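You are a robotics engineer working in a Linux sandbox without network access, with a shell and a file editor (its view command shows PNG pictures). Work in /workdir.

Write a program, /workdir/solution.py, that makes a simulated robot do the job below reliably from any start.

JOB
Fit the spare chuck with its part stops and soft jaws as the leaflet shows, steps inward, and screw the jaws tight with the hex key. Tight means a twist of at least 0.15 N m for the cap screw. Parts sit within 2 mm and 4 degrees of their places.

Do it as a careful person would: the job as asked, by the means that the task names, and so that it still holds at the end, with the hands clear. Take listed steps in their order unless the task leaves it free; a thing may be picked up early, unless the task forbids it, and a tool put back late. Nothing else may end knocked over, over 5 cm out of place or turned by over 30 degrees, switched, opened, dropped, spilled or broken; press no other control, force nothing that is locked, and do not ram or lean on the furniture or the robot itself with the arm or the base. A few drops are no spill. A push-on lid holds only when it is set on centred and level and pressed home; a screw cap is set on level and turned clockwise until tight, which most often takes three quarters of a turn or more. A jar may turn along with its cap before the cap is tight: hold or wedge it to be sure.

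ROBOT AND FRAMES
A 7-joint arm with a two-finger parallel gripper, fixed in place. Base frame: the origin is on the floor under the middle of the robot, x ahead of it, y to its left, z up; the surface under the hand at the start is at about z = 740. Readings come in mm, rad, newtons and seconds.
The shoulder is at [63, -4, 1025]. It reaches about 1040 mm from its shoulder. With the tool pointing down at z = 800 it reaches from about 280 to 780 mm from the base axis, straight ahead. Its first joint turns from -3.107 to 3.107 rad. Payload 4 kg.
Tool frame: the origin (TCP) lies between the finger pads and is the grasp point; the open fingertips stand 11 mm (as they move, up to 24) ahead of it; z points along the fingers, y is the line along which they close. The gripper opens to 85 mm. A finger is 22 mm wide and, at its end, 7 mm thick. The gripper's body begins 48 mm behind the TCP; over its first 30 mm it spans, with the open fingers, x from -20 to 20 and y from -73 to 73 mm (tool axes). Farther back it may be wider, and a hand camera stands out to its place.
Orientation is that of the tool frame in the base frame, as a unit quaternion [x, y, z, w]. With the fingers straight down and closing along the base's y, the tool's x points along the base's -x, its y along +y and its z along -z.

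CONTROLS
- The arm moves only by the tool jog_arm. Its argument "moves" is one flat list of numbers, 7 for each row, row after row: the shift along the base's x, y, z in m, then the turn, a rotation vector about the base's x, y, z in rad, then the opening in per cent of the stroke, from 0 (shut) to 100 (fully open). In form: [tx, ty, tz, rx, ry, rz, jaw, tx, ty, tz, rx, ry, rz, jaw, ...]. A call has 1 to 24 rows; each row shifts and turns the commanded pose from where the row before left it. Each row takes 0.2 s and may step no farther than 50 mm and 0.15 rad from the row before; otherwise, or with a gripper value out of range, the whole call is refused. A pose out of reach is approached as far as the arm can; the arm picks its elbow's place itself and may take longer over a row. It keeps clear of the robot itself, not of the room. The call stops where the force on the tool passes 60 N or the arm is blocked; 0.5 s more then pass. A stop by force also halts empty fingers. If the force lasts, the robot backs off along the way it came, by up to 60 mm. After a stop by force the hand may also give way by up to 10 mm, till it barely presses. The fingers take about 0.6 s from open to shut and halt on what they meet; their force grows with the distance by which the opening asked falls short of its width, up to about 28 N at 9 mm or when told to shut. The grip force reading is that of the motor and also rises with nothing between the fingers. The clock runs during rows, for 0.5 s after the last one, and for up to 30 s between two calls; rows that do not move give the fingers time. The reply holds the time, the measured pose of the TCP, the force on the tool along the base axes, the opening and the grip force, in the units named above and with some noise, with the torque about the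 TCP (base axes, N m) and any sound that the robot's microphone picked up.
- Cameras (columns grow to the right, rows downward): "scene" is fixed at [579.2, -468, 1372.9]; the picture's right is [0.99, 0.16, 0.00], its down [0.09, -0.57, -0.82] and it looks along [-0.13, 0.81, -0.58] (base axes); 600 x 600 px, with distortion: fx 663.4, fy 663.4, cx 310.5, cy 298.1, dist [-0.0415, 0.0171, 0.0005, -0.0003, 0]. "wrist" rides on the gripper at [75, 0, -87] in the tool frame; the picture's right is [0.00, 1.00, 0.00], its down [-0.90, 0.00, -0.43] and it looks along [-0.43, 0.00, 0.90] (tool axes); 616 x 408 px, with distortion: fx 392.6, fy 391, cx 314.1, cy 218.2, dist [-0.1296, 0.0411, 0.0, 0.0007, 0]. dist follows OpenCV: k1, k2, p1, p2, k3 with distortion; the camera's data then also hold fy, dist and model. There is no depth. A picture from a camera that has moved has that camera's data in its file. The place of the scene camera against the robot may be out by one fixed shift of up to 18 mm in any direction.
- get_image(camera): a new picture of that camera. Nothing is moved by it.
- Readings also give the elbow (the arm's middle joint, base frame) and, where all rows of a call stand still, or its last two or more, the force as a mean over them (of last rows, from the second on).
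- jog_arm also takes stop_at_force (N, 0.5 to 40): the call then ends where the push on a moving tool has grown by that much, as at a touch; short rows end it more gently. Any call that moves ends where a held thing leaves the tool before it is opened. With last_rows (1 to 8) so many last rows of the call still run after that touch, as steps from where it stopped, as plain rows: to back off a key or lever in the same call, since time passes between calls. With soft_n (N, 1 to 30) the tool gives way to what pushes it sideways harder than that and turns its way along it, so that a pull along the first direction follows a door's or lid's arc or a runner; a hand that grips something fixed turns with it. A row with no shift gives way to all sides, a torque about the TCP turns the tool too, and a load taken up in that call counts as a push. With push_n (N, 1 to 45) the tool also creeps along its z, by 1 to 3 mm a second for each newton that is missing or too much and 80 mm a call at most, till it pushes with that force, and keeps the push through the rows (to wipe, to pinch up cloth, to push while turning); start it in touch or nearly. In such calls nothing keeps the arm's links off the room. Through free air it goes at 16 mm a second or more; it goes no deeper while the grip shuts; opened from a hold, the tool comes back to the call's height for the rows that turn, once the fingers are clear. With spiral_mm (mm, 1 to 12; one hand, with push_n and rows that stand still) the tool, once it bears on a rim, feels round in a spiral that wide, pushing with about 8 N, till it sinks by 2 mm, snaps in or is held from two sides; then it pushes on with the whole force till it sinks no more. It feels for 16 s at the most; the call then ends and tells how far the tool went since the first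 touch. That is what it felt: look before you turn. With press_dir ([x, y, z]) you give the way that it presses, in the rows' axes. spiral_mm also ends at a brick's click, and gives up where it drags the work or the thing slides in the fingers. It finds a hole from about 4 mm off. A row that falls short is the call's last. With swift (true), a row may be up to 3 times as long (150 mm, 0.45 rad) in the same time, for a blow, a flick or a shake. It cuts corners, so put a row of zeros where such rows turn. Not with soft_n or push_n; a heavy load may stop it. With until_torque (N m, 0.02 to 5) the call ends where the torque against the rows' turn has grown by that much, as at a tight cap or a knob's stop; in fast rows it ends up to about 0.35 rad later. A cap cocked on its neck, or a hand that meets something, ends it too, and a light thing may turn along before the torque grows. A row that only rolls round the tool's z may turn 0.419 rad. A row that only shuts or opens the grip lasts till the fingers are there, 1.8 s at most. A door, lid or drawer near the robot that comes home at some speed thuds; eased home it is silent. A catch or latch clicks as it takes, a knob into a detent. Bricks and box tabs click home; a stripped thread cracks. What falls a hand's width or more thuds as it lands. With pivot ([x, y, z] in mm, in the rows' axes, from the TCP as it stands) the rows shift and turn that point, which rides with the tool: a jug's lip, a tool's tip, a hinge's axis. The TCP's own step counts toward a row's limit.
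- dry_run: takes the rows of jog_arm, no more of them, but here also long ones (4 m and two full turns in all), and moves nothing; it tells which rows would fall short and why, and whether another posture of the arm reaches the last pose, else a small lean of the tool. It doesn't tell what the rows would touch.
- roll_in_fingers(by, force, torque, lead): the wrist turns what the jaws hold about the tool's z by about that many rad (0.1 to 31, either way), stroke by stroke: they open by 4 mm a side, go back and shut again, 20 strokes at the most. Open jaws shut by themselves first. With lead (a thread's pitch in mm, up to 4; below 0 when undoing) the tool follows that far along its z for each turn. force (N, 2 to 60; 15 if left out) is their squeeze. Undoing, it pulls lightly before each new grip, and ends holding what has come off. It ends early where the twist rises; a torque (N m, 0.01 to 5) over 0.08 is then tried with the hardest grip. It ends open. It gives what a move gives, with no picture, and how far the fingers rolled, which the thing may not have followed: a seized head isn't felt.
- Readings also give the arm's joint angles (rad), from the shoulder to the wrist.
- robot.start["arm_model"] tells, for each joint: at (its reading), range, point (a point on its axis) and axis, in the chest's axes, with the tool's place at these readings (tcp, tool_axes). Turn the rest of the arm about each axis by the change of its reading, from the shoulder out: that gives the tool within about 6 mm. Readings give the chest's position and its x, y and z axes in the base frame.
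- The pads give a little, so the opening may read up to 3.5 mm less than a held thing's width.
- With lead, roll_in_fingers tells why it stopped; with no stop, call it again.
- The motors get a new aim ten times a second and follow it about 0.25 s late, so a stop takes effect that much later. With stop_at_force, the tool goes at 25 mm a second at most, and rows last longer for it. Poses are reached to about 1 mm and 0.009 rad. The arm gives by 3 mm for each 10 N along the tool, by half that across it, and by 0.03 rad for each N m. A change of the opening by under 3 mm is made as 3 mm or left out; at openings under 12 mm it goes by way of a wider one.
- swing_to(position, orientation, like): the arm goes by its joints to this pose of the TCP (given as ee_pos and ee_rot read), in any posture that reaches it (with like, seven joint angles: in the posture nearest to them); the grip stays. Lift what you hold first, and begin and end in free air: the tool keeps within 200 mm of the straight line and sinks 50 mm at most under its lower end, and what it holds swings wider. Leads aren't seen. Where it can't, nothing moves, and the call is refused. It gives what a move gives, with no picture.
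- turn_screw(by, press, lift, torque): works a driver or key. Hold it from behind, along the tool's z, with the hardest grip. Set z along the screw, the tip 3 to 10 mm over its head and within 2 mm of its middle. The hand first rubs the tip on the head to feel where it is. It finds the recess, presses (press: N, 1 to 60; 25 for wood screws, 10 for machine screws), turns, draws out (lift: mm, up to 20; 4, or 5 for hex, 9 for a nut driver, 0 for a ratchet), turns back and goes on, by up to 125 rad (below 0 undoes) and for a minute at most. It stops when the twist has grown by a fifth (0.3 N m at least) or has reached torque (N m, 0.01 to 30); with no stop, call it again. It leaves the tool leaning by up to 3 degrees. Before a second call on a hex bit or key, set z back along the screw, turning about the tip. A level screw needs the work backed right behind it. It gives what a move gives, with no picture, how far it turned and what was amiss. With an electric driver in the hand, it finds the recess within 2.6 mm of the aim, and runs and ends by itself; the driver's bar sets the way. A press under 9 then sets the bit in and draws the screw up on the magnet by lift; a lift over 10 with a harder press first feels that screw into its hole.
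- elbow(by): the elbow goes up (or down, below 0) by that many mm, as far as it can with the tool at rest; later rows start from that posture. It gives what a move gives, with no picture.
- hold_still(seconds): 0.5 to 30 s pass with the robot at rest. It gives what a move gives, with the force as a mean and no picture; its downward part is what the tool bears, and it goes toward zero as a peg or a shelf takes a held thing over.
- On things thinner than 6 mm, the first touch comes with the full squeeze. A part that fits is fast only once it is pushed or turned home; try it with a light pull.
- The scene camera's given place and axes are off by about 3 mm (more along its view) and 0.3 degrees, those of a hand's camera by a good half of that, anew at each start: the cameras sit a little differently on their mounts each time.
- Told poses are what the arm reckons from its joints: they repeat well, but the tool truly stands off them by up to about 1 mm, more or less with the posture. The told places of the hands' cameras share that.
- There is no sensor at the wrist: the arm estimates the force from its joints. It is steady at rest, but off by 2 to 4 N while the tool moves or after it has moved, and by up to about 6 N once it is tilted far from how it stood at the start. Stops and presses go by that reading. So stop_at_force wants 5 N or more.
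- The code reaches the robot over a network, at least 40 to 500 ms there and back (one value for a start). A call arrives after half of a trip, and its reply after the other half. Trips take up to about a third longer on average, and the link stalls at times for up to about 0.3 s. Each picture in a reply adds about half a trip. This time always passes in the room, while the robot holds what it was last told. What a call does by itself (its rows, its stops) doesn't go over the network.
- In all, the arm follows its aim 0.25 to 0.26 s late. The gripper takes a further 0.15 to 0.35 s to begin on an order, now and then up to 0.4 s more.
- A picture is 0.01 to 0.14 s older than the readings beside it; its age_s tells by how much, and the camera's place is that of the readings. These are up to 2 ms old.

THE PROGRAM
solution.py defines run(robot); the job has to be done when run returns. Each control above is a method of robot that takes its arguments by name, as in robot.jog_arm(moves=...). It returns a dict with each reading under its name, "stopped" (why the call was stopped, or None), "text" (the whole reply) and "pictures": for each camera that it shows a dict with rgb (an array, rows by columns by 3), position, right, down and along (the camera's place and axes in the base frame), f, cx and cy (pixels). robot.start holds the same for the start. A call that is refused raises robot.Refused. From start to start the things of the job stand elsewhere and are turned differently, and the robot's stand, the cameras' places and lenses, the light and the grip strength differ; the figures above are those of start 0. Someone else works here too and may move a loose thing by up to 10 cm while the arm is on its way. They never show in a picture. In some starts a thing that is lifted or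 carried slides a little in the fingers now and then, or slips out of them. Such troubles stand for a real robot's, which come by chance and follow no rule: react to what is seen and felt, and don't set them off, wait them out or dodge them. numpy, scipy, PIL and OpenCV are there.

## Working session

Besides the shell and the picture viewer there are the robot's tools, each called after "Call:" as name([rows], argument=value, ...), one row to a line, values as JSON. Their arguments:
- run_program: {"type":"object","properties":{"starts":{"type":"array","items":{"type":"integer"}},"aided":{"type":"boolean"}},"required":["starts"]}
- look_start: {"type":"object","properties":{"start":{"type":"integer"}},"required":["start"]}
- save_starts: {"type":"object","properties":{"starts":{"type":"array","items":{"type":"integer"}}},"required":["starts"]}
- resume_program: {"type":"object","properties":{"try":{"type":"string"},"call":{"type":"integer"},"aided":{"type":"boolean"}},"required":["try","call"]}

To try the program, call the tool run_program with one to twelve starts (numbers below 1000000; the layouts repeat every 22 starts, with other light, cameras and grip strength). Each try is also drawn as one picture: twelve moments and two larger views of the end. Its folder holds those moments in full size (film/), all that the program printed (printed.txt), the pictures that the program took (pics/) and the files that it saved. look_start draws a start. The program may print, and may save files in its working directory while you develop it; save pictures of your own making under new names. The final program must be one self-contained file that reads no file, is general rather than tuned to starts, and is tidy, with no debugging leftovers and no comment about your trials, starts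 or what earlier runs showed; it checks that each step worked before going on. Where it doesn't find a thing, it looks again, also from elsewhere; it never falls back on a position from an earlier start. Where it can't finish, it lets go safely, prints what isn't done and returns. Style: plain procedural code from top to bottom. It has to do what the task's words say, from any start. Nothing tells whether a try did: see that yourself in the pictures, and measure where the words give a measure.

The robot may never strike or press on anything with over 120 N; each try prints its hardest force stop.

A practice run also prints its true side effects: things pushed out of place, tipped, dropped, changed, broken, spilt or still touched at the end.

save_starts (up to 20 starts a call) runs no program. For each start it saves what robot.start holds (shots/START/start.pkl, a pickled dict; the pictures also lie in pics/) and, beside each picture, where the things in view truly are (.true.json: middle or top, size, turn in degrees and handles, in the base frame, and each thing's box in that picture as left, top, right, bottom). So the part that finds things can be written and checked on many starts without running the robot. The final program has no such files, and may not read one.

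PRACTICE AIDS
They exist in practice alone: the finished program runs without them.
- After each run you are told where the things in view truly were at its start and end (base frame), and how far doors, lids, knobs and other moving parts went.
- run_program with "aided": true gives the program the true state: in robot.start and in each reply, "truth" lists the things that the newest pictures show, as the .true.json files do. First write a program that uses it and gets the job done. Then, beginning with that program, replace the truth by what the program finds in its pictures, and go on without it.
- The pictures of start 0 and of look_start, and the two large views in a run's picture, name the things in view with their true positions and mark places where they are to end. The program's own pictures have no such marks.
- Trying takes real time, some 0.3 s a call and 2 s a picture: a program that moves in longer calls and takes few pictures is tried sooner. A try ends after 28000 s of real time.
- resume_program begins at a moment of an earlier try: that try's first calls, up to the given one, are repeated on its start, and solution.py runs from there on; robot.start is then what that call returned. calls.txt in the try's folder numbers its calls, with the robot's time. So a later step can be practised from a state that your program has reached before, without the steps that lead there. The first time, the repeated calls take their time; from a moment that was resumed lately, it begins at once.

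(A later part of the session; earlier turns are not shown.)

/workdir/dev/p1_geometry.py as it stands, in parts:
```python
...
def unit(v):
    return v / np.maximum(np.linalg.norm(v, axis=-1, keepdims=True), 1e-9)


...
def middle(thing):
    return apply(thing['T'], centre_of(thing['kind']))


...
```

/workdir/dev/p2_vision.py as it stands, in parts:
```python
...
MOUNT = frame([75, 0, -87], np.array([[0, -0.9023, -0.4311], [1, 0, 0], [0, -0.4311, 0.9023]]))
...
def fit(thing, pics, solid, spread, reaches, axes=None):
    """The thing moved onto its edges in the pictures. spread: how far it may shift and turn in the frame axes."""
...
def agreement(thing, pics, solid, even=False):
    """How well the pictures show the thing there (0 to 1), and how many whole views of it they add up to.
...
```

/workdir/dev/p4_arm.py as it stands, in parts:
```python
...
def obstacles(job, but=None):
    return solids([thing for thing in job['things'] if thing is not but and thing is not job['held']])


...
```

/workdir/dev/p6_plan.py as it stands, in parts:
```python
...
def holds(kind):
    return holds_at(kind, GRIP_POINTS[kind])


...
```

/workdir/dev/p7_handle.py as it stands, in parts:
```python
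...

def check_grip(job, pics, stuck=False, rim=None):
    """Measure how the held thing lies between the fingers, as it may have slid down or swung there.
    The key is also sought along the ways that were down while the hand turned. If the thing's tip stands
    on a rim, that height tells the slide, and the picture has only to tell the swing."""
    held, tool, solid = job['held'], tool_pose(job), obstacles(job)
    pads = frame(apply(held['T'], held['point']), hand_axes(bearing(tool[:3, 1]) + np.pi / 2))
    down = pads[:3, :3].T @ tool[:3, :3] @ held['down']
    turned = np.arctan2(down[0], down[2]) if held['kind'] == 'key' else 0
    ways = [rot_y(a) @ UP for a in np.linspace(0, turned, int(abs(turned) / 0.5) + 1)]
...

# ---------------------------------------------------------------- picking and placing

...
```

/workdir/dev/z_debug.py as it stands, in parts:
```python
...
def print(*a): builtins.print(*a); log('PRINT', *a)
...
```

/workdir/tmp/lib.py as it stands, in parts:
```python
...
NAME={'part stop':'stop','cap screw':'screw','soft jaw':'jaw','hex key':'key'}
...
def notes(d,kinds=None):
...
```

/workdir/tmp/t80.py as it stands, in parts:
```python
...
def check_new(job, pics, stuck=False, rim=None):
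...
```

```bash
cd /workdir; cat dev/p4_arm* dev/p5_survey* dev/p8_screw* dev/p9_job*
```

```text
# ---------------------------------------------------------------- the arm's reach and room

SHOULDER = np.array([60.0, 0.0, 1025.0])
UPPER_ARM, FOREARM, HAND = 420.9, 314.4, 309.5
MAST = np.array([-56.0, 165.0])
REACH, FULL_OPENING = 729.0, 85.0


def tool_at(q):
    upper = rot_z(q[0]) @ rot_y(q[1])
    fore = upper @ rot_z(-q[2]) @ rot_y(q[3])
    hand = fore @ rot_z(-q[4]) @ rot_y(q[5]) @ rot_z(np.pi - q[6])
    return frame(SHOULDER + upper @ [0, -11.8, UPPER_ARM] + fore @ [0, 12.8, FOREARM] + HAND * hand[:, 2], hand)


def span(T):
    """How far the wrist is from the shoulder."""
    return np.linalg.norm(backed(T, HAND)[:3, 3] - SHOULDER)


def outward(point):
    return bearing(point - SHOULDER)


def posture(T, near=None):
    """The easiest elbow-up joint angles for this tool pose, as (cost, angles); the cost is inf out of reach."""
    wrist, length = backed(T, HAND)[:3, 3] - SHOULDER, span(T)
    best = (np.inf, None)
    if not 270 < length < REACH:
        return best
    q4 = np.arccos((length ** 2 - UPPER_ARM ** 2 - FOREARM ** 2) / (2 * UPPER_ARM * FOREARM))
    along = wrist / length
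    above = unit(UP - along * along[2])
    beside = np.array([-along[1], along[0], 0]) / np.hypot(along[0], along[1])
    lift = np.arcsin(FOREARM * np.sin(q4) / length)
    for swivel in (0, -0.25, 0.25, -0.5, 0.5, -0.8, 0.8):
        cost = abs(swivel) + max(length - 695, 0) / 25 + max(380 - length, 0) / 50
        if cost >= best[0]:
            break
        upper = along * np.cos(lift) + np.sin(lift) * (above * np.cos(swivel) + beside * np.sin(swivel))
        q1, q2 = bearing(upper), np.arccos(upper[2])
        if upper[:2] @ along[:2] < 0:
            q1, q2 = wrap(q1 + np.pi), -q2
        A = rot_z(q1) @ rot_y(q2)
        q3 = -bearing(A.T @ (wrist - UPPER_ARM * upper))
        M = (A @ rot_z(-q3) @ rot_y(q4)).T @ T[:3, :3] @ rot_z(np.pi)
        q5, q6, q7 = -bearing(M[:, 2]), np.arccos(np.clip(M[2, 2], -1, 1)), -np.arctan2(M[2, 1], -M[2, 0])
        if abs(q5) > np.pi / 2:
            q5, q6, q7 = wrap(q5 + np.pi), -q6, wrap(q7 + np.pi)
        q = np.array([q1, q2, q3, q4, q5, q6, q7])
        elbow = UPPER_ARM * upper
        links = SHOULDER + np.vstack([np.linspace(0 * elbow, elbow, 8), np.linspace(elbow, wrist, 8)])
        if abs(q6) > 1.95 or abs(q7) > 2.85 or np.linalg.norm(links[:, :2] - MAST, axis=1).min() < 114:
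            continue
        cost += 3 * max(0.35 - abs(q6), 0) + 2 * max(abs(q7) - 2.5, 0) + 0.3 * max(abs(q3) - 0.6, 0)
        cost += 0 if near is None else 0.7 * np.abs(q - near).max()
        if cost < best[0]:
            best = (cost, q)
    return best


@lru_cache(maxsize=None)
def hand_skin(opening):
    return np.vstack([skin(part, 4 if part[4] < 12 else 6) for part in finger_parts(opening)]
                     + [skin(part, 12) for part in SHAPES['hand']])


def load_skin(kind, grip):
    return apply(grip, np.vstack([skin(part, 5) for part in SHAPES[kind]]))


def room(job, solid, T, points, boldness=1.0):
    """How far these points of a tool at T are from the solids, or from the table, which counts as boldness lower."""
    points = apply(T, points)
    height = points[:, 2].min() - job['top']
    return min(distance(solid, points).min(), height + boldness if height > 0.3 else 0.0)


def obstacles(job, but=None):
    return solids([thing for thing in job['things'] if thing is not but and thing is not job['held']])


def forget(job, thing):
    job['things'] = [other for other in job['things'] if other is not thing]


# ---------------------------------------------------------------- moving

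def tool_pose(job):
    return frame(job['reading']['ee_pos'], Rotation.from_quat(job['reading']['ee_rot']).as_matrix())


def order(job, control, **arguments):
    """Give the robot one order, keep its reading and make sure that what it held is still in its fingers."""
    reading = job['reading'] = getattr(job['robot'], control)(**arguments)
    held = job['held']
    if held is not None:
        held['T'] = tool_pose(job) @ held['grip']
        if abs(reading['gripper_width'] - held['width']) > 3.5:
            job['held'] = None
            forget(job, held)
            raise RuntimeError(f"the {held['kind']} slipped")
    return reading['stopped']


def follow(job, path, **options):
    """Jog through these poses, one a row, and keep track of the pose that the arm aims at. Tells why it stopped."""
    jaw = 100 * job['opening'] / FULL_OPENING
    for first in range(0, len(path), 24):
        poses = [job['aim']] + path[first:first + 24]
        rows = [np.r_[(b[:3, 3] - a[:3, 3]) / 1000, turn_between(a, b), jaw] for a, b in zip(poses, poses[1:])]
        job['aim'] = poses[-1]
        stopped = order(job, 'jog_arm', moves=np.ravel(rows).tolist(), **options)
        if stopped:
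            here, passed = tool_pose(job), [T for a, b in zip(poses, poses[1:]) for T in line(a, b, 0.2, 0.005)]
            job['aim'] = min(passed, key=lambda T: unlike(T, here, 100))
            return stopped
    return None


def line(a, b, step, turn_step=0.1):
    """Poses in even steps from a to b."""
    shift, turn = b[:3, 3] - a[:3, 3], turn_between(a, b)
    count = int(max(np.linalg.norm(shift) / step, np.linalg.norm(turn) / turn_step)) + 1
    return [frame(a[:3, 3] + k / count * shift, rot(k / count * turn) @ a[:3, :3]) for k in range(1, count + 1)]


def jog(job, goal, step=20.0):
    """Move the tool in a straight line through free air."""
    for _ in range(2):
        stopped = follow(job, line(job['aim'], goal, step) + [goal])
        miss = apart_in_space(tool_pose(job), goal)
        if stopped and miss > 8:
            job['aim'] = tool_pose(job)
            raise RuntimeError(f'the arm stopped: {stopped}')
        if miss < 1.8:
            return
        job['aim'] = tool_pose(job)


def feel(job, goal, force=7.0, step=3.0):
    """Move the tool slowly toward the goal until it touches something. Returns how far short it stays."""
    follow(job, line(job['aim'], goal, step) + [goal], stop_at_force=force)
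    return apart_in_space(tool_pose(job), goal)


def set_fingers(job, opening):
    if opening != job['opening']:
        job['opening'] = opening
        follow(job, [job['aim']])


def raised(q, rise):
    """A posture like q with the tool higher, and nearer to the robot where the reach asks for that."""
    T = tool_at(q)
    for pull in range(0, 200, 25):
        higher = posture(shifted(T, rise * UP - pull * heading(outward(T[:3, 3]))), q)[1]
        if higher is not None:
            return higher
    return q


def between(a, b, step):
    return list(np.linspace(a, b, int(np.abs(b - a).max() / step) + 2)[1:])


def route(job, end):
    """Postures that lead from the present one to end with the hand and its load clear of everything."""
    start, held, solid = np.array(job['reading']['joint angles']), job['held'], obstacles(job)
    points = hand_skin(round(job['reading']['gripper_width']))[::2]
    if held is not None:
        points = np.vstack([points, load_skin(held['kind'], held['grip'])])
    needed = min(22, *[room(job, solid, tool_at(q), points) - 2 for q in (start, end)])
    routes = []
    for rise in (0, 40, 90, 160, 240):
        stations = [start, raised(start, rise), raised(end, rise), end] if rise else [start, end]
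        path = [q for a, b in zip(stations, stations[1:]) for q in between(a, b, 0.04)]
        routes.append((min(room(job, solid, tool_at(q), points) for q in path), stations))
        if routes[-1][0] >= needed:
            break
    gap, stations = max(routes, key=lambda r: r[0])
    if gap < min(needed, 5):
        raise RuntimeError('no clear way for the hand')
    return stations


def swings(stations, most_tilt):
    """The route cut into short swings."""
    for a, b in zip(stations, stations[1:]):
        downs = np.array([tool_at(q)[2, :3] for q in np.linspace(a, b, 15)])
        tilt = np.linalg.norm(np.diff(downs, axis=0), axis=1).sum()
        yield from np.linspace(a, b, int(max(tilt / most_tilt, abs(b[0] - a[0]) / 0.8)) + 2)[1:]


def swing(job, q, T):
    """Go by the joints to the pose T in the posture q. Where the arm refuses that, it is jogged along the same way."""
    before, job['aim'] = job['aim'], T
    try:
        if not order(job, 'swing_to', position=T[:3, 3].tolist(), like=q.tolist(),
                     orientation=Rotation.from_matrix(T[:3, :3]).as_quat().tolist()):
            return
    except job['robot'].Refused:
        job['aim'] = before
        follow(job, [tool_at(angles) for angles in between(np.array(job['reading']['joint angles']), q, 0.025)])
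    job['aim'] = tool_pose(job)
    jog(job, T, 30)


def travel(job, goal):
    """Take the hand through free air to a pose that is itself in free air."""
    end = posture(goal)[1]
    if end is None:
        raise RuntimeError('out of reach')
    for _ in range(3):
        path = list(swings(route(job, end), 0.33 if job['held'] else 1.2))
        for q in path:
            swing(job, q, goal if q is path[-1] else tool_at(q))
        if unlike(tool_pose(job), goal, 100) < 12 and abs(job['reading']['joint angles'][6] - end[6]) < 0.7:
            return
    raise RuntimeError('the hand does not get there')


# ---------------------------------------------------------------- looking round

CAMERA_LEAN = np.arcsin(0.4311)
TABLE_HEIGHT = 740.0


def look(job):
    """A picture from the hand's camera, taken at rest."""
    order(job, 'hold_still', seconds=0.5)
    shot = job['robot'].get_image(camera='wrist')['pictures']['wrist']
    return develop(shot, job['trim'], job['reading']['gripper_width'])


def look_at(job, target, away, yaw, slant=0.0):
    """A list with a picture of the target, taken as nearly as can be from that far away with its top toward yaw
    and its axis slanted that way from straight down; an empty one if the hand cannot get there."""
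    options, solid = [], obstacles(job)
    for more in (0, -0.2, 0.2, -0.45, 0.45, 0.7):
        for turn in yaw + np.array([0, -0.5, 0.5, -1, 1, wrap(outward(target) - yaw)]):
            R = hand_axes(turn, CAMERA_LEAN + slant + more)
            T = frame(target - R @ (away * MOUNT[:3, 2] + MOUNT[:3, 3]), R)
            options.append((posture(T)[0] + 3 * abs(more) + abs(turn - yaw), T))
    for cost, T in sorted(options, key=lambda option: option[0]):
        if cost < np.inf and room(job, solid, T, hand_skin(FULL_OPENING)) > 30:
            travel(job, T)
            return [look(job)]
    return []


def locate_chuck(job):
    """The chuck's rough pose: suggested by the scene camera or sought all round, and confirmed from above."""
    face = job['top'] + CHUCK_HEIGHT
    scene = develop(job['robot'].start['pictures']['scene'])
    spots = [T[:3, 3] for T in chuck_guesses(scene, face) if 250 < np.linalg.norm((T[:3, 3] - SHOULDER)[:2]) < 800]
    spots += [SHOULDER * FLAT + 540 * heading(a) + face * UP for a in (0, 0.6, 1.2, -0.6, -1.2, 0.3, 0.9, -0.3, -0.9)]
    for spot in spots:
        slant = np.arctan(max(np.linalg.norm((spot - SHOULDER)[:2]) - 480, 0) / 380)
        for pic in look_at(job, spot, 380 / np.cos(slant), outward(spot), slant):
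            for guess in chuck_guesses(pic, face)[:2]:
                chuck, _ = calibrate(guess, job['trim'], [pic], (8, 5, 3))
                if chuck_agreement(pic, chuck) > 0.55:
                    pics = [pic] + look_at(job, chuck[:3, 3], 330, outward(chuck[:3, 3]))
                    return square_to_plate(calibrate(chuck, job['trim'], pics, (6, 4, 3))[0], pics)
    raise RuntimeError('the chuck was not found')


def sweep(job, chuck, depths, sides):
    """Pictures from above a grid of spots that is laid out in the chuck's frame."""
    spots = [apply(chuck, [x, y, -CHUCK_HEIGHT]) for k, x in enumerate(depths) for y in sides[::(-1) ** k]]
    return [pic for spot in spots for pic in look_at(job, spot, 360, bearing(chuck[:3, 0]))]


def survey(job):
    """Find the chuck, calibrate the hand's camera on it, and find the table, the leaflet and all loose things."""
    set_fingers(job, FULL_OPENING)
    chuck = locate_chuck(job)
    pics = sweep(job, chuck, (85, -120), (420, 210, 0, -210, -420))
    job['things'] = find_leaflet(pics, chuck, job['top']) + chuck_things(chuck)
    views = [(260, 0, 0), (200, 1, 0), (220, 2, -CAMERA_LEAN), (220, 0, -CAMERA_LEAN), (220, -2, -CAMERA_LEAN)]
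    close = [pic for away, turn, slant in views
             for pic in look_at(job, chuck[:3, 3], away, outward(chuck[:3, 3]) + turn, slant)]
    chuck, job['trim'] = calibrate(chuck, job['trim'], close + pics, (8, 6, 4, 2, 2))
    job['top'] = chuck[2, 3] - CHUCK_HEIGHT
    job['table'] = table_outline(pics, chuck, job['top'])
    job['things'] = chuck_things(chuck) + find_leaflet(pics, chuck, job['top'])
    job['chuck'] = job['things'][0]
    job['things'] += find_all(job, pics + close[:1])
    depths = [((job['table'][:, 0] - chuck[:2, 3]) @ chuck[:2, 0]).max() - 40, 260]
    depths += [apply(inverse(chuck), middle(thing))[0] + 110 for thing in job['things'] if thing['kind'] in COUNTS]
    job['things'].append({'kind': 'wall', 'T': chuck @ frame([max(depths), 0, -CHUCK_HEIGHT])})


# ---------------------------------------------------------------- tightening

PITCH, RUN, HEAD = 1.25, 7.0, 43.0
HALF_STROKE, SLACK, TIGHT = 2.6, 0.05, 0.6


def key_pose(job, axes, yaw, height, aside=0.0):
    """The tool pose that has the key's tip that high in the frame axes, turned by yaw about their z."""
    return axes @ frame(height * UP + aside, rot_z(yaw)) @ inverse(job['held']['grip'])


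def key_state(job, axes, tool):
    """The yaw and the height of the key in the frame axes with the tool at that pose."""
    key = inverse(axes) @ tool @ job['held']['grip']
    return bearing(key[:3, 0]), key[2, 3]


def screw_axes(job, head):
    """A frame on a screw's head to turn the key in. At yaw 0 the wrist is in the middle of its range,
    and z leans toward the robot as far as the reach asks for."""
    level = rot_z(outward(head) - bearing(job['held']['grip'][:3, 0]))
    for lean in np.arange(0, 0.09, 0.005):
        axes = frame(head, rot(lean * np.cross(heading(outward(head)), UP)) @ level)
        if max(span(key_pose(job, axes, yaw, 0)) for yaw in range(7)) < REACH - 6:
            break
    return axes


def touch_head(job, axes, yaw):
    """Lower the key until it stands in the socket, or on the head, from where it drops in as it turns."""
    jog(job, key_pose(job, axes, yaw, 4.5), 10)
    if not 1.2 < feel(job, key_pose(job, axes, yaw, -11), step=2.5) < 15:
        raise RuntimeError('the key met no screw')
    log('  peck', 0, round(key_state(job, axes, tool_pose(job))[1], 1))


def pull_tight(job, axes):
    """Turn on in small steps until the screw bears the twist, then ease off. Returns the twist that it bore."""
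    yaw, height = key_state(job, axes, job['aim'])
    twists = []
    for turn in [-SLACK] + list(np.arange(0.05, min(0.72, yaw + 3.0), 0.05)):
        follow(job, [key_pose(job, axes, yaw - turn, height)] * 2)
        twists.append(job['reading']['torque'][2])
        if twists[-1] - twists[0] > TIGHT + 0.1:
            break
    follow(job, [key_pose(job, axes, yaw - turn + SLACK * 1.4, height)] * 2)
    log('  twists', twists, job['reading']['torque'][2])
    return twists[-1] - job['reading']['torque'][2]


def draw_out(job, axes, yaw, height):
    """Lift the key out of the socket. A wedged key is gripped afresh, which takes the strain off it."""
    key, low = job['held'], key_pose(job, axes, yaw, height)
    for _ in range(3):
        follow(job, [low] + line(low, shifted(low, (20 - height) * axes[:3, 2]), 4))
        reached = tool_pose(job)
        log('  drawn', round(key_state(job, axes, reached)[1], 1), 'from', round(height, 1), job['reading']['force'])
        if key_state(job, axes, reached)[1] > 2:
            return
        follow(job, line(job['aim'], low, 4))
        job['held'] = None
        set_fingers(job, FULL_OPENING)
        job['aim'], low = tool_pose(job), reached
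        jog(job, low, 4)
        set_fingers(job, 0.0)
        job['held'] = key
    let_go(job, FULL_OPENING)
    raise RuntimeError('the key sticks in the screw')


def tighten(job, seat):
    """Run a screw down stroke by stroke and pull it tight. Before each stroke the key is aimed by a picture."""
    key, head = job['held'], frame(HEAD * UP)
    axes, yaw = screw_axes(job, (seat_pose(seat) @ head)[:3, 3]), HALF_STROKE
    travel(job, key_pose(job, axes, yaw, 20))
    for count in range(20):
        pics = [look(job)]
        check_grip(job, pics)
        if key['grip'][2, 2] > -0.99 or apply(key['grip'], key['point'])[2] > finger_tip(key['width']) - 10:
            raise RuntimeError('the key has shifted in the fingers')
        axes = screw_axes(job, (refit_anchor(job, job['chuck'], pics)['T'] @ seat['rest'] @ head)[:3, 3])
        log('  axes', axes[:3, 3], axes[:3, 2], 'grip', key['grip'][:3, 3], key['grip'][:3, 2])
        touch_head(job, axes, yaw)
        yaw, height = key_state(job, axes, job['aim'])
        wobble = 0.6 * (count % 4) * (seat['sunk'] >= RUN and height > -3)
        stroke = [key_pose(job, axes, y, height, wobble * heading(1.2 * y + count))
                  for y in np.linspace(yaw, -HALF_STROKE, 38)[1:]]
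        stopped = follow(job, stroke, push_n=10, until_torque=0.4)
        tip = apply(inverse(axes), key['T'][:3, 3])
        log('  off', tip, stopped)
        if np.linalg.norm(tip[:2]) > 4 and (stopped or tip[2] < -3):
            raise RuntimeError('the key ran off the screw')
        twist = pull_tight(job, axes) if stopped else 0.0
        tight = twist > TIGHT - 0.15
        end, height = key_state(job, axes, job['aim'])
        run_in = RUN - seat['sunk'] if tight else min((yaw - end) * PITCH / (2 * np.pi), RUN - seat['sunk'])
        seat.update(sunk=seat['sunk'] + run_in, rest=shifted(seat['rest'], -run_in * UP))
        end += 0 if stopped else SLACK
        tr(job, 'tight', tight)
        draw_out(job, axes, end, height)
        if tight:
            seat['tight'] = True
            print(f'a screw is tight, at {twist:.2f} N m')
            return jog(job, key_pose(job, axes, end, 22))
        yaw = HALF_STROKE + 0.1 - (HALF_STROKE + 0.1 - end) % (np.pi / 3)
        follow(job, [job['aim'] @ frame(0, rot_z((end - yaw) * k / 13)) for k in range(1, 14)])
        jog(job, key_pose(job, axes, yaw, 20))
    raise RuntimeError('the screw does not come tight')


# ---------------------------------------------------------------- the job

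# Each kind's seat on the chuck: its radius and height, the depth of the fit, and how far the part slides in by itself.
SEATS = {'stop': (-35.06, -13, 13, 0), 'jaw': (52.2, 6, 3.5, 0), 'screw': (52.05, 3, 20, 14)}


def take_stock(job):
    """Lay out the seats on the chuck, and see that all parts, the key and the blocks are known."""
    survey(job)
    chuck = job['chuck']
    job['seats'] = {kind: [make_seat(chuck, chuck['T'] @ third @ frame([radius, 0, z]), depth,
                                     chuck['T'] @ third @ frame([radius, 0, z + slide])) for third in THIRDS]
                    for kind, (radius, z, depth, slide) in SEATS.items()}
    for seat in job['seats']['screw']:
        seat.update(sunk=0.0, tight=False)
    for thing in job['things']:
        lodge(job, thing)
        log(tell(thing), bool(thing['seat']))
    if missing(job):
        search(job, chuck['T'][:3, 3])
    job['key yaw'] = bearing(the_key(job)['T'][:3, 0])


def fit_parts(job, kinds):
    """Put a part on each of the chuck's seats for these kinds, in their order, and check the seats from three sides."""
    for _ in range(30):
        if not any(empty_seats(job, kind) for kind in kinds):
            restock(job, circle(job, apply(job['chuck']['T'], 20 * UP), 230, THREE_SIDES))
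        kind = next((kind for kind in kinds if empty_seats(job, kind)), None)
        if kind is None:
            return
        loose = [part for part in of_kind(job, kind) if not on_chuck(part)]
        in_the_way = [part for part in loose if apart(frame(middle(part)), job['chuck']['T']) < 85]
        if not loose:
            raise RuntimeError(f'a {kind} is missing')
        advance(job, in_the_way or loose, empty_seats(job, kind), holds(kind))
    raise RuntimeError('the parts do not stay in their places')


def the_key(job):
    if not of_kind(job, 'key') or not of_kind(job, 'key block'):
        raise RuntimeError('the key or its block is missing')
    return of_kind(job, 'key')[0]


def tighten_screws(job):
    """Get the key straight into the fingers, by way of stopovers if need be, and tighten each screw."""
    if any(empty_seats(job, kind) for kind in SEATS):
        fit_parts(job, list(SEATS))
    job['key out'] = True
    if not any(advance(job, [the_key(job)], [None], driving_holds()) for _ in range(6)):
        raise RuntimeError('no straight grip on the key')
    for seat in job['seats']['screw']:
        if not seat['tight']:
            milestone(job)
            tighten(job, seat)


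def return_key(job):
    """Stand the key in its block, turned as it was found."""
    _, _, floor, depth = HOLES['key block']
    for _ in range(6):
        key, block = the_key(job), of_kind(job, 'key block')[0]
        home = make_seat(block, frame(apply(block['T'], floor * UP), rot_z(job['key yaw'])), depth)
        if advance(job, [key], [home], holds('key')):
            job['key out'] = False
            return
    raise RuntimeError('the key does not get back to its block')


def clear_away(job):
    """Leave the hand empty, open and well above the table."""
    if job['held']:
        free_hand(job)
    spot = (job['chuck']['T'][:3, 3] - SHOULDER) * FLAT
    travel(job, frame(SHOULDER * FLAT + 430 * unit(spot) + (job['top'] + 260) * UP, hand_axes(bearing(spot))))
    set_fingers(job, FULL_OPENING)


def attempt(job, step, *arguments):
    """Do a step if it can be done, and tell whether it was."""
    try:
        step(job, *arguments)
        return True
    except Exception as trouble:
        print(f'given up: {trouble}')
        return False


def undone(job):
    if not job['seats']:
        return ['the chuck is not fitted']
    counts = {f'{kind}s not fitted': len(empty_seats(job, kind)) for kind in SEATS}
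    counts['screws not tight'] = sum(not seat['tight'] for seat in job['seats']['screw'])
    counts['key not back in its block'] = int(job['key out'])
    return [f'{count} {what}' for what, count in counts.items() if count]


def run(robot):
    robot = wrap_robot(robot)
    job = {'robot': robot, 'reading': robot.start, 'opening': FULL_OPENING, 'trim': np.eye(4), 'top': TABLE_HEIGHT,
           'things': [], 'held': None, 'seats': {}, 'failed': [], 'duds': [], 'key out': False,
           'random': np.random.default_rng(0)}
    job['aim'] = tool_pose(job)
    steps = [(fit_parts, list(SEATS)[:count]) for count in (1, 2, 3)] + [(tighten_screws,)]
    ready = any(attempt(job, take_stock) for _ in range(2))
    if ready and not all(attempt(job, persist, *step) for step in steps):
        attempt(job, free_hand)
    if job['key out']:
        attempt(job, persist, return_key)
    if job['seats']:
        attempt(job, clear_away)
    print('not done: ' + ', '.join(undone(job)) if undone(job) else 'done')
    tr(job, 'end')
    log('END', job['reading']['t'], 'cpu', time.process_time())
```

```bash
cd /workdir; cat tmp/t80.py; cat tmp/lib.py; cat dev/z_debug.py; cat tmp/audit.py; cat final.py
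```

```text
exec(open('tmp/lib.py').read())
def check_new(job, pics, stuck=False, rim=None):
    held, tool, solid = job['held'], tool_pose(job), obstacles(job)
    pads = frame(apply(held['T'], held['point']), hand_axes(bearing(tool[:3, 1]) + np.pi / 2))
    down = pads[:3, :3].T @ tool[:3, :3] @ held['down']
    since = np.arctan2(down[0], down[2])
    ways = [rot_y(a)[:, 2] for a in np.linspace(0, since, int(abs(since) / 0.5) + 1)]
    slides, play = ([0 * UP] + [far * way for far in (3, 6, 10) for way in ways], 2) if rim is None else ([(held['T'][2, 3] - rim) * UP], 0.3)
    angles = (0, 0.07, -0.07, 0.14, -0.14, 0.22, -0.22, 0.3, -0.3) if stuck or held['kind'] == 'key' else (0,)
    tries = []
    for swing, slide in product(angles, slides):
        start = dict(held, T=pads @ frame(slide, rot_y(swing)) @ inverse(pads) @ held['T'])
        seen = fit(start, pics, solid, [0.6 + 0.9 * (abs(slide[0]) > 0.5), 0.3, play, 0.005, 0.025, 0], (8, 5, 3), pads)
        change = inverse(pads) @ seen['T'] @ inverse(held['T']) @ pads
        doubt = 0.1 * ramp(abs(change[2, 3] - slides[0][2]), 0.5, 2) + 0.15 * ramp(abs(change[0, 2]), 0.01, 0.06) + 0.1 * ramp(abs(change[0, 3]), 1.5, 3)
        tries.append((agreement(seen, pics, solid, even=True)[0] - doubt, seen['T']))
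        if tries[-1][0] > 0.78:
            break
    score, T = max(tries, key=lambda option: option[0])
    if score > 0.3:
        held.update(T=T, grip=inverse(tool) @ T)
    return score, since
import copy
rows=[]
for d in sys.argv[1:]:
    down=None; last=None
    for what,pics,job,more in notes(d,('take','grip')):
        if what=='take': down=-tool_pose(job)[2,:3]; continue
        held=job['held']; tool=tool_pose(job)
        if down is None: continue
        ang=np.arccos(np.clip(down@-tool[2,:3],-1,1)); held['down']=down; down=-tool[2,:3]
        if ang<0.5 or not pics[0]['truth']: continue
        tr=[u for u in pics[0]['truth'] if NAME.get(u['name'])==held['kind'] and np.linalg.norm(middle(held)-u['centre'])<25]
        if not tr: continue
        u=min(tr,key=lambda u:np.linalg.norm(middle(held)-u['centre']))
        T0,g0=held['T'].copy(),held['grip'].copy(); e0=middle(held)-u['centre']
        check_grip(job,pics,False,more.get('rim')); e1=middle(held)-u['centre']
        held.update(T=T0,grip=g0); sc,since=check_new(job,pics,False,more.get('rim')); e2=middle(held)-u['centre']
        n=lambda e:np.linalg.norm(e[:2])
        rows.append((n(e0),n(e1),n(e2)))
        if max(n(e1),n(e2))>1.8 or np.linalg.norm(e1-e2)>0.5: print(d[5:],held['kind'],held['width'],round(np.degrees(since)),'pre',e0,'old',e1,'new',e2,round(sc,2),'tilt',u['tilt'],flush=True)
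rows=np.array(rows); print(len(rows),rows.mean(0),(rows>2).sum(0))
import pickle, glob, time, sys, os
for _f in sorted(glob.glob('/workdir/dev/p[0-9]_*.py')): exec(compile(open(_f).read(),_f,'exec'))
np.set_printoptions(suppress=True,linewidth=200,precision=2)
def loadpic(f,trim=np.eye(4),opening=None):
    r=pickle.load(open(f,'rb')); shot=r['pictures']['wrist']
    p=develop(shot,trim,opening if opening is not None else r['arm']['gripper_width']); p['rgb']=shot['rgb']; p['truth']=r.get('truth'); return p
def draw(pic,things,sc=2,col=(0,255,0),marks=None,im=None):
    if im is None: im=cv2.resize(pic['rgb'][:,:,::-1],None,fx=sc,fy=sc,interpolation=cv2.INTER_CUBIC)
    for t in things:
        for part in SHAPES[t['kind']]:
            uv=(project(pic,apply(t['T'],corners(part)))+0.5)*sc-0.5
            cv2.polylines(im,[cv2.convexHull(np.round(uv*16).astype(np.int32))],True,col,1,cv2.LINE_AA,4)
    for m in marks or []:
        for uv in m['uv']: cv2.circle(im,tuple(np.round(((uv+0.5)*sc-0.5)*16).astype(int)),20,(0,255,255),-1,cv2.LINE_AA,4)
    return im
def crop(pic,im,p,sc,r):
    uv=(project(pic,np.array(p,float))+0.5)*sc
    return cv2.getRectSubPix(im,(int(2*r*sc),int(2*r*sc)),(float(uv[0]),float(uv[1])))
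def grid(ims,cols,f='tmp/a.png'):
    ims=list(ims)
    while len(ims)%cols: ims.append(np.zeros_like(ims[0]))
    cv2.imwrite(f,np.vstack([np.hstack(ims[i:i+cols]) for i in range(0,len(ims),cols)]))
def records(d):
    out=[]
    with open(d+'/record.pkl','rb') as f:
        while True:
            try: out.append(pickle.load(f))
            except EOFError: break
    return out
NAME={'part stop':'stop','cap screw':'screw','soft jaw':'jaw','hex key':'key'}
def sdir(s): return glob.glob(f'/workdir/runs/01[56]_start{s}')[0]
def notes(d,kinds=None):
    "yields (what, pics, job, more)"
    shots=[]
    with open(d+'/record.pkl','rb') as f:
        while True:
            try: n,k,r=pickle.load(f)
            except EOFError: break
            if n=='get_image': shots.append((r['pictures']['wrist'],r.get('truth'),w))
            elif not isinstance(r,str): w=r['gripper_width']
    with open(d+'/notes.pkl','rb') as f:
        while True:
            try: what,first,count,job,more=pickle.load(f)
            except EOFError: break
            if kinds and what not in kinds: continue
            pics=[]
            for shot,truth,w in shots[first:first+count]:
                p=develop(shot,job['trim'],w); p['rgb']=shot['rgb']; p['truth']=truth; pics.append(p)
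            yield what,pics,job,more
def log(*a): pass
def note(*a,**k): pass
def tell(t): return ''
def label(im,s): cv2.putText(im,s,(4,18),0,0.55,(0,255,255),1,cv2.LINE_AA); return im
def bright(p): p['rgb']=(255*(p['rgb']/255)**0.6).astype(np.uint8); return p
def survey_pics(d):
    "the survey's pictures with the calibrated trim, and the job after it"
    js=sorted(glob.glob(d+'/job_*.pkl'),key=lambda f:int(f.split('_')[-1][:-4])); job=pickle.load(open(js[0],'rb'))
    pics=[]
    with open(d+'/record.pkl','rb') as f:
        while True:
            n,k,r=pickle.load(f)
            if n=='get_image':
                p=develop(r['pictures']['wrist'],job['trim'],w); p['rgb']=r['pictures']['wrist']['rgb']; p['truth']=r.get('truth'); pics.append(p)
            elif not isinstance(r,str):
                w=r['gripper_width']
                if n=='jog_arm' and len(pics)>=14: break
            if len(pics)==17: break
    return job,pics


# ================================================================ development harness (not in the final program)
import builtins, pickle, time, types, traceback
np.set_printoptions(suppress=True, linewidth=250, precision=2)
REC = {'n': 0, 'pic': 0, 'truth': {}}
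def log(*a): builtins.print(*a, file=open('log.txt', 'a'))
def print(*a): builtins.print(*a); log('PRINT', *a)
def wrap_robot(robot):
    def make(name):
        def call(**k):
            REC['n'] += 1
            short = {a: (f'{len(v)//7} rows' if a == 'moves' else np.round(v, 2).tolist() if isinstance(v, list) else v) for a, v in k.items() if a not in ('orientation', 'like')}
            try: r = getattr(robot, name)(**k)
            except robot.Refused as e:
                log(f"#{REC['n']} {name} {short} like {np.round(k.get('like', []), 2)} REFUSED {e}"); pickle.dump((name, k, str(e)), open('record.pkl', 'ab')); raise
            pickle.dump((name, k, r), open('record.pkl', 'ab'))
            if name == 'get_image':
                REC['truth'] = r.get('truth') or []; log(f"#{REC['n']} picture {REC['pic']}"); REC['pic'] += 1
            elif name != 'hold_still' or k['seconds'] > 0.5:
                extra = {a: r[a] for a in ('stopped', 'heard', 'turned', 'the tool went since the first touch', 'mean force') if r.get(a) is not None and (a != 'mean force' or 'stop_at_force' in k or 'push_n' in k or name == 'hold_still')}
                log(f"#{REC['n']} t{r['t']} {name} {short} -> {r['ee_pos']} w{r['gripper_width']} F{r['force']} T{r['torque']} q{np.round(r['joint angles'], 2).tolist()}", extra or '')
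            return r
        return call
    pickle.dump(('start', {}, robot.start), open('record.pkl', 'wb'))
    return types.SimpleNamespace(start=robot.start, Refused=robot.Refused, **{n: make(n) for n in ('jog_arm', 'swing_to', 'get_image', 'hold_still', 'turn_screw', 'dry_run', 'elbow', 'roll_in_fingers')})
TRUE_NAME = {'stop': 'part stop', 'screw': 'cap screw', 'jaw': 'soft jaw', 'key': 'hex key'}
def tell(t):
    m = middle(t); T = t['T']
    c = [u for u in REC['truth'] if u['name'] == TRUE_NAME.get(t['kind'], t['kind']) and np.linalg.norm(m - u['centre']) < 25]
    tr = min(c, key=lambda u: np.linalg.norm(m - u['centre'])) if c else None
    return f"{t['kind']} mid {m} yaw {np.degrees(bearing(T[:3, 0])):.1f} tilt {np.degrees(np.arccos(np.clip(T[2, 2], -1, 1))):.1f} score {t.get('score', 0):.2f}" + (f" TRUE {tr['centre']} yaw {tr['yaw']} tilt {tr['tilt']} z {tr['foot_top_z']}" if tr else '')
def desc(m):
    g=m['hold']['grip']; o=f"{m['part']['kind']:5s} r{np.linalg.norm((m['part']['T'][:3,3]-SHOULDER)[:2]):.0f} cost {m['cost']:.1f} w{m['hold']['width']} hc{m['hold']['cost']}"
    for e in ('take','put'):
        T=m[e]['T']; o+=f" | {e} c{m[e]['cost']:.1f} lean {np.degrees(np.arccos(-T[2,2])):.0f} open {m[e]['opening']} span {span(T):.0f}"
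    return o+' -> '+(m['seat']['anchor']['kind'] if m['seat'] else 'hand')
def milestone(job):
    log('MILESTONE', REC['n']); pickle.dump({k: v for k, v in job.items() if k not in ('robot', 'reading')}, open(f"job_{REC['n']}.pkl", 'wb'))
def note(what, job, pics, **more):
    state = {k: v for k, v in job.items() if k != 'robot'}
    state['reading'] = {k: v for k, v in job['reading'].items() if k not in ('pictures', 'text')}
    pickle.dump((what, REC['pic'] - len(pics), len(pics), state, more), open('notes.pkl', 'ab'))
def restore(robot, f):
    job = pickle.load(open(f, 'rb')); job.update(robot=robot, reading=robot.start); job.setdefault('aim', tool_pose(job)); REC['n'] = int(f.split('_')[-1][:-4]); return job

def tr(job, what='', when=True):
    if not when or not job['seats']: return
    if what == 'end':
        look_at(job, job['chuck']['T'][:3, 3], 330, outward(job['chuck']['T'][:3, 3]))
    else:
        look(job)
    s = [u for u in REC['truth'] if u['name'] == 'cap screw' and (what == 'end' or np.linalg.norm(np.array(u['centre'][:2]) - job['aim'][:2, 3]) < 25)]
    log('   TRUE', what, [(u['centre'], u['yaw']) for u in s])
import glob,re,sys,ast
for f in sorted(glob.glob(f'runs/{sys.argv[1]}_*/log.txt')):
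    L=open(f).read().split('\n')
    tight=[ast.literal_eval(l.split('tight',1)[1].strip()) for l in L if l.startswith('   TRUE tight')]
    end=[ast.literal_eval(l.split('end',1)[1].strip()) for l in L if l.startswith('   TRUE end')]
    d=[]
    for c,y in (end[0] if end else []):
        t=[u[0][1] for u in tight if u and abs(u[0][0][0]-c[0])+abs(u[0][0][1]-c[1])<5]
        d.append((c[2],(y-t[-1]+180)%360-180 if t else None))
    drawn=[float(l.split()[1]) for l in L if l.startswith('  drawn')]
    print(f[5:17],d,'drawn min',sorted(drawn)[:2],'n',len(drawn),[l.split()[5] for l in L if l.startswith('PRINT a screw')], [l[6:60] for l in L if l.startswith('PRINT in')])
"""Build the final solution.py from the dev parts, without the logging hooks."""
import glob, re, sys
text = ''.join(open(f).read() for f in sorted(glob.glob('/workdir/dev/p[0-9]_*.py')))
lines = [l for l in text.split('\n') if not re.match(r"\s*(if on_chuck\(thing\): )?(log|note|milestone|tr)\(|\s*robot = wrap_robot", l)]
text = '\n'.join(lines).replace("except RuntimeError as trouble:\n            if not job['held']", "except RuntimeError:\n            if not job['held']")
open(sys.argv[1], 'w').write(text)
```

```bash
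cd /workdir; rm -rf tmp/dev_old7; cp -r dev tmp/dev_old7; ls runs | sed 's/_start.*//' | sort | uniq -c | tail -15; cat > tmp/t90.py <<'E'
exec(open('tmp/lib.py').read())
import inspect
src=open('dev/p7_handle.py').read()
a=src.index('def check_grip'); b=src.index('# ---------------------------------------------------------------- picking')
exec(src[a:b].replace('def check_grip','def check_new').replace('(3, 6, 10)','(3, 6, 10, 15)'))
import copy
n=0
for d in sys.argv[1:]:
  try:
    for what,pics,job,more in notes(d,('grip',)):
        held=job['held']
        if 'down' not in held or not pics[0]['truth']: continue
        solid=obstacles(job)
        if agreement(fit(held,pics,solid,[0.6,0.3,2,0.005,0.025,0],(8,5,3)),pics,solid,even=True)[0]>0.85: n+=1; continue
        tr=[u for u in pics[0]['truth'] if NAME.get(u['name'])==held['kind'] and np.linalg.norm(middle(held)-u['centre'])<25]
        if not tr: continue
        u=min(tr,key=lambda u:np.linalg.norm(middle(held)-u['centre']))
        T0,g0=held['T'].copy(),held['grip'].copy(); e0=middle(held)-u['centre']
        check_grip(job,pics,False,more.get('rim')); e1=middle(held)-u['centre']
        held.update(T=T0,grip=g0); check_new(job,pics,False,more.get('rim')); e2=middle(held)-u['centre']
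        n+=1
        if np.linalg.norm(e1-e2)>0.5: print(d[5:],held['kind'],held['width'],'pre',e0,'old',e1,'new',e2,flush=True)
  except Exception as e: print(d,repr(e))
print(n)
E
(OMP_NUM_THREADS=1 timeout 560 python tmp/t90.py runs/046_* > tmp/o1.txt 2>&1 &  OMP_NUM_THREADS=1 timeout 560 python tmp/t90.py runs/045_* runs/044_* > tmp/o2.txt 2>&1; wait); cat tmp/o1.txt tmp/o2.txt
```

```text
      1 032
     10 033
      1 034
      1 035
      1 036
      1 037
      1 038
      1 039
      1 040
      1 041
      1 042
      1 043
      1 044
     12 045
     12 046
046_start111 stop 16.0 pre [ 0.86 -0.23 16.3 ] old [ 0.86 -0.23 16.3 ] new [ 0.83  0.07 -0.84]
046_start111 stop 16.0 pre [ 1.01 -0.57 16.  ] old [ 1.01 -0.57 16.  ] new [ 0.48 -0.31 -0.82]
046_start111 stop 16.0 pre [ 1.81 -0.87 12.65] old [ 1.27 -0.41  1.18] new [ 0.72 -0.28  0.49]
484
runs/044_start103 FileNotFoundError(2, 'No such file or directory')
0
```

```bash
cd /workdir; cat > tmp/t91.py <<'E'
exec(open('tmp/lib.py').read())
for h in holds('key'):
    g=h['grip']; ray=unit(g[:3,3]-MOUNT[:3,3]); a=np.degrees(np.arccos(abs(ray@g[:3,2])))
    lean=np.degrees(np.arctan2(g[0,2],-g[2,2]))
    if a<16: print(h['width'],h['cost'],round(lean),round(a,1), g[:3,3])
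E
OMP_NUM_THREADS=1 python tmp/t91.py; sed -n 1,60p dev/p1_geometry.py
```

```text
16 0.5 -150 15.0 [ 42.75   0.   -54.79]
16 0.7 -150 7.2 [ 49.75   0.   -53.79]
16 2 -150 4.4 [ 51.25   0.   -52.29]
16 0 15 12.8 [-22.13   0.    96.84]
16 0.5 15 12.2 [-22.13   0.   101.84]
16 0.7 15 10.4 [-15.13   0.   102.84]
16 0.7 15 13.7 [-29.13   0.   102.84]
16 2 15 9.9 [-13.63   0.   104.34]
16 2 15 13.9 [-30.63   0.   104.34]
16 0 30 3.9 [-42.75   0.    88.3 ]
16 0.5 30 3.1 [-42.75   0.    93.3 ]
16 0.7 30 1.4 [-35.75   0.    94.3 ]
16 0.7 30 4.5 [-49.75   0.    94.3 ]
16 2 30 0.9 [-34.25   0.    95.8 ]
16 2 30 4.6 [-51.25   0.    95.8 ]
16 0 45 5.0 [-60.46   0.    74.72]
16 0.5 45 5.9 [-60.46   0.    79.72]
16 0.7 45 7.6 [-53.46   0.    80.72]
16 0.7 45 4.7 [-67.46   0.    80.72]
16 2 45 8.1 [-51.96   0.    82.22]
16 2 45 4.6 [-68.96   0.    82.22]
16 0 60 14.0 [-74.05   0.    57.01]
16 0.5 60 15.0 [-74.05   0.    62.01]
16 0.7 60 13.9 [-81.05   0.    63.01]
16 2 60 13.9 [-82.55   0.    64.51]
16 0.5 -150 15.0 [ 42.75   0.   -54.79]
16 0.7 -150 7.2 [ 49.75   0.   -53.79]
16 2 -150 4.4 [ 51.25   0.   -52.29]
16 0 15 12.8 [-22.13   0.    96.84]
16 0.5 15 12.2 [-22.13   0.   101.84]
16 0.7 15 10.4 [-15.13   0.   102.84]
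16 0.7 15 13.7 [-29.13  -0.   102.84]
16 2 15 9.9 [-13.63   0.   104.34]
16 2 15 13.9 [-30.63   0.   104.34]
16 0 30 3.9 [-42.75  -0.    88.3 ]
16 0.5 30 3.1 [-42.75  -0.    93.3 ]
16 0.7 30 1.4 [-35.75  -0.    94.3 ]
16 0.7 30 4.5 [-49.75   0.    94.3 ]
16 2 30 0.9 [-34.25  -0.    95.8 ]
16 2 30 4.6 [-51.25   0.    95.8 ]
16 0 45 5.0 [-60.46  -0.    74.72]
16 0.5 45 5.9 [-60.46  -0.    79.72]
16 0.7 45 7.6 [-53.46   0.    80.72]
16 0.7 45 4.7 [-67.46  -0.    80.72]
16 2 45 8.1 [-51.96   0.    82.22]
16 2 45 4.6 [-68.96  -0.    82.22]
16 0 60 14.0 [-74.05   0.    57.01]
16 0.5 60 15.0 [-74.05  -0.    62.01]
16 0.7 60 13.9 [-81.05   0.    63.01]
16 2 60 13.9 [-82.55   0.    64.51]
70 1.5 -150 15.0 [ 49.75   0.   -61.77]
70 2.8 -150 11.6 [ 51.25   0.   -60.27]
70 1.5 -135 16.0 [ 53.46  -0.   -48.18]
70 2.8 -135 15.3 [ 51.96  -0.   -46.68]
70 0.8 15 13.9 [-22.13   0.    88.86]
70 1.3 15 13.2 [-22.13   0.    93.86]
70 1.5 15 11.4 [-15.13   0.    94.86]
70 1.5 15 14.8 [-29.13  -0.    94.86]
70 2.8 15 10.8 [-13.63   0.    96.36]
70 2.8 15 14.9 [-30.63  -0.    96.36]
70 0.8 30 5.1 [-42.75  -0.    80.32]
70 1.3 30 4.3 [-42.75  -0.    85.32]
70 1.5 30 2.6 [-35.75  -0.    86.32]
70 1.5 30 5.7 [-49.75   0.    86.32]
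70 2.8 30 2.0 [-34.25  -0.    87.82]
70 2.8 30 5.8 [-51.25   0.    87.82]
70 0.8 45 3.6 [-60.46  -0.    66.73]
70 1.3 45 4.5 [-60.46  -0.    71.73]
70 1.5 45 6.2 [-53.46  -0.    72.73]
70 1.5 45 3.3 [-67.46  -0.    72.73]
70 2.8 45 6.8 [-51.96  -0.    74.23]
70 2.8 45 3.2 [-68.96  -0.    74.23]
70 0.8 60 12.4 [-74.05   0.    49.03]
70 1.3 60 13.4 [-74.05   0.    54.03]
70 1.5 60 15.0 [-67.05   0.    55.03]
70 1.5 60 12.3 [-81.05  -0.    55.03]
70 2.8 60 15.6 [-65.55  -0.    56.53]
70 2.8 60 12.3 [-82.55   0.    56.53]
70 1.5 -150 15.0 [ 49.75  -0.   -61.77]
70 2.8 -150 11.6 [ 51.25  -0.   -60.27]
70 1.5 -135 16.0 [ 53.46   0.   -48.18]
70 2.8 -135 15.3 [ 51.96   0.   -46.68]
70 0.8 15 13.9 [-22.13  -0.    88.86]
70 1.3 15 13.2 [-22.13  -0.    93.86]
70 1.5 15 11.4 [-15.13  -0.    94.86]
70 1.5 15 14.8 [-29.13   0.    94.86]
70 2.8 15 10.8 [-13.63  -0.    96.36]
70 2.8 15 14.9 [-30.63   0.    96.36]
70 0.8 30 5.1 [-42.75   0.    80.32]
70 1.3 30 4.3 [-42.75   0.    85.32]
70 1.5 30 2.6 [-35.75   0.    86.32]
70 1.5 30 5.7 [-49.75  -0.    86.32]
70 2.8 30 2.0 [-34.25   0.    87.82]
70 2.8 30 5.8 [-51.25  -0.    87.82]
70 0.8 45 3.6 [-60.46   0.    66.73]
70 1.3 45 4.5 [-60.46   0.    71.73]
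70 1.5 45 6.2 [-53.46   0.    72.73]
70 1.5 45 3.3 [-67.46   0.    72.73]
70 2.8 45 6.8 [-51.96   0.    74.23]
70 2.8 45 3.2 [-68.96   0.    74.23]
70 0.8 60 12.4 [-74.05  -0.    49.03]
70 1.3 60 13.4 [-74.05  -0.    54.03]
70 1.5 60 15.0 [-67.05  -0.    55.03]
70 1.5 60 12.3 [-81.05   0.    55.03]
70 2.8 60 15.6 [-65.55   0.    56.53]
70 2.8 60 12.3 [-82.55  -0.    56.53]

# ---------------------------------------------------------------- geometry

UP = np.array([0.0, 0.0, 1.0])
FLAT = np.array([1.0, 1.0, 0.0])


def unit(v):
    return v / np.maximum(np.linalg.norm(v, axis=-1, keepdims=True), 1e-9)


def wrap(a):
    return (a + np.pi) % (2 * np.pi) - np.pi


def ramp(x, low, high):
    return np.clip((x - low) / (high - low), 0, 1)


def heading(a):
    return np.array([np.cos(a), np.sin(a), 0.0])


def bearing(v):
    return np.arctan2(v[1], v[0])


def rot_y(a):
    c, s = np.cos(a), np.sin(a)
    return np.array([[c, 0, s], [0, 1.0, 0], [-s, 0, c]])


def rot_z(a):
    c, s = np.cos(a), np.sin(a)
    return np.array([[c, -s, 0], [s, c, 0], [0, 0, 1.0]])


def rot(vector):
    return cv2.Rodrigues(np.array(vector, float))[0]


def rot_vector(R):
    return Rotation.from_matrix(R).as_rotvec()


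def turn_between(a, b):
    return rot_vector(b[:3, :3] @ a[:3, :3].T)


def frame(p, R=np.eye(3)):
    T = np.eye(4)
    T[:3, :3], T[:3, 3] = R, p
    return T


def inverse(T):
    return frame(-T[:3, :3].T @ T[:3, 3], T[:3, :3].T)


def apply(T, points):
```

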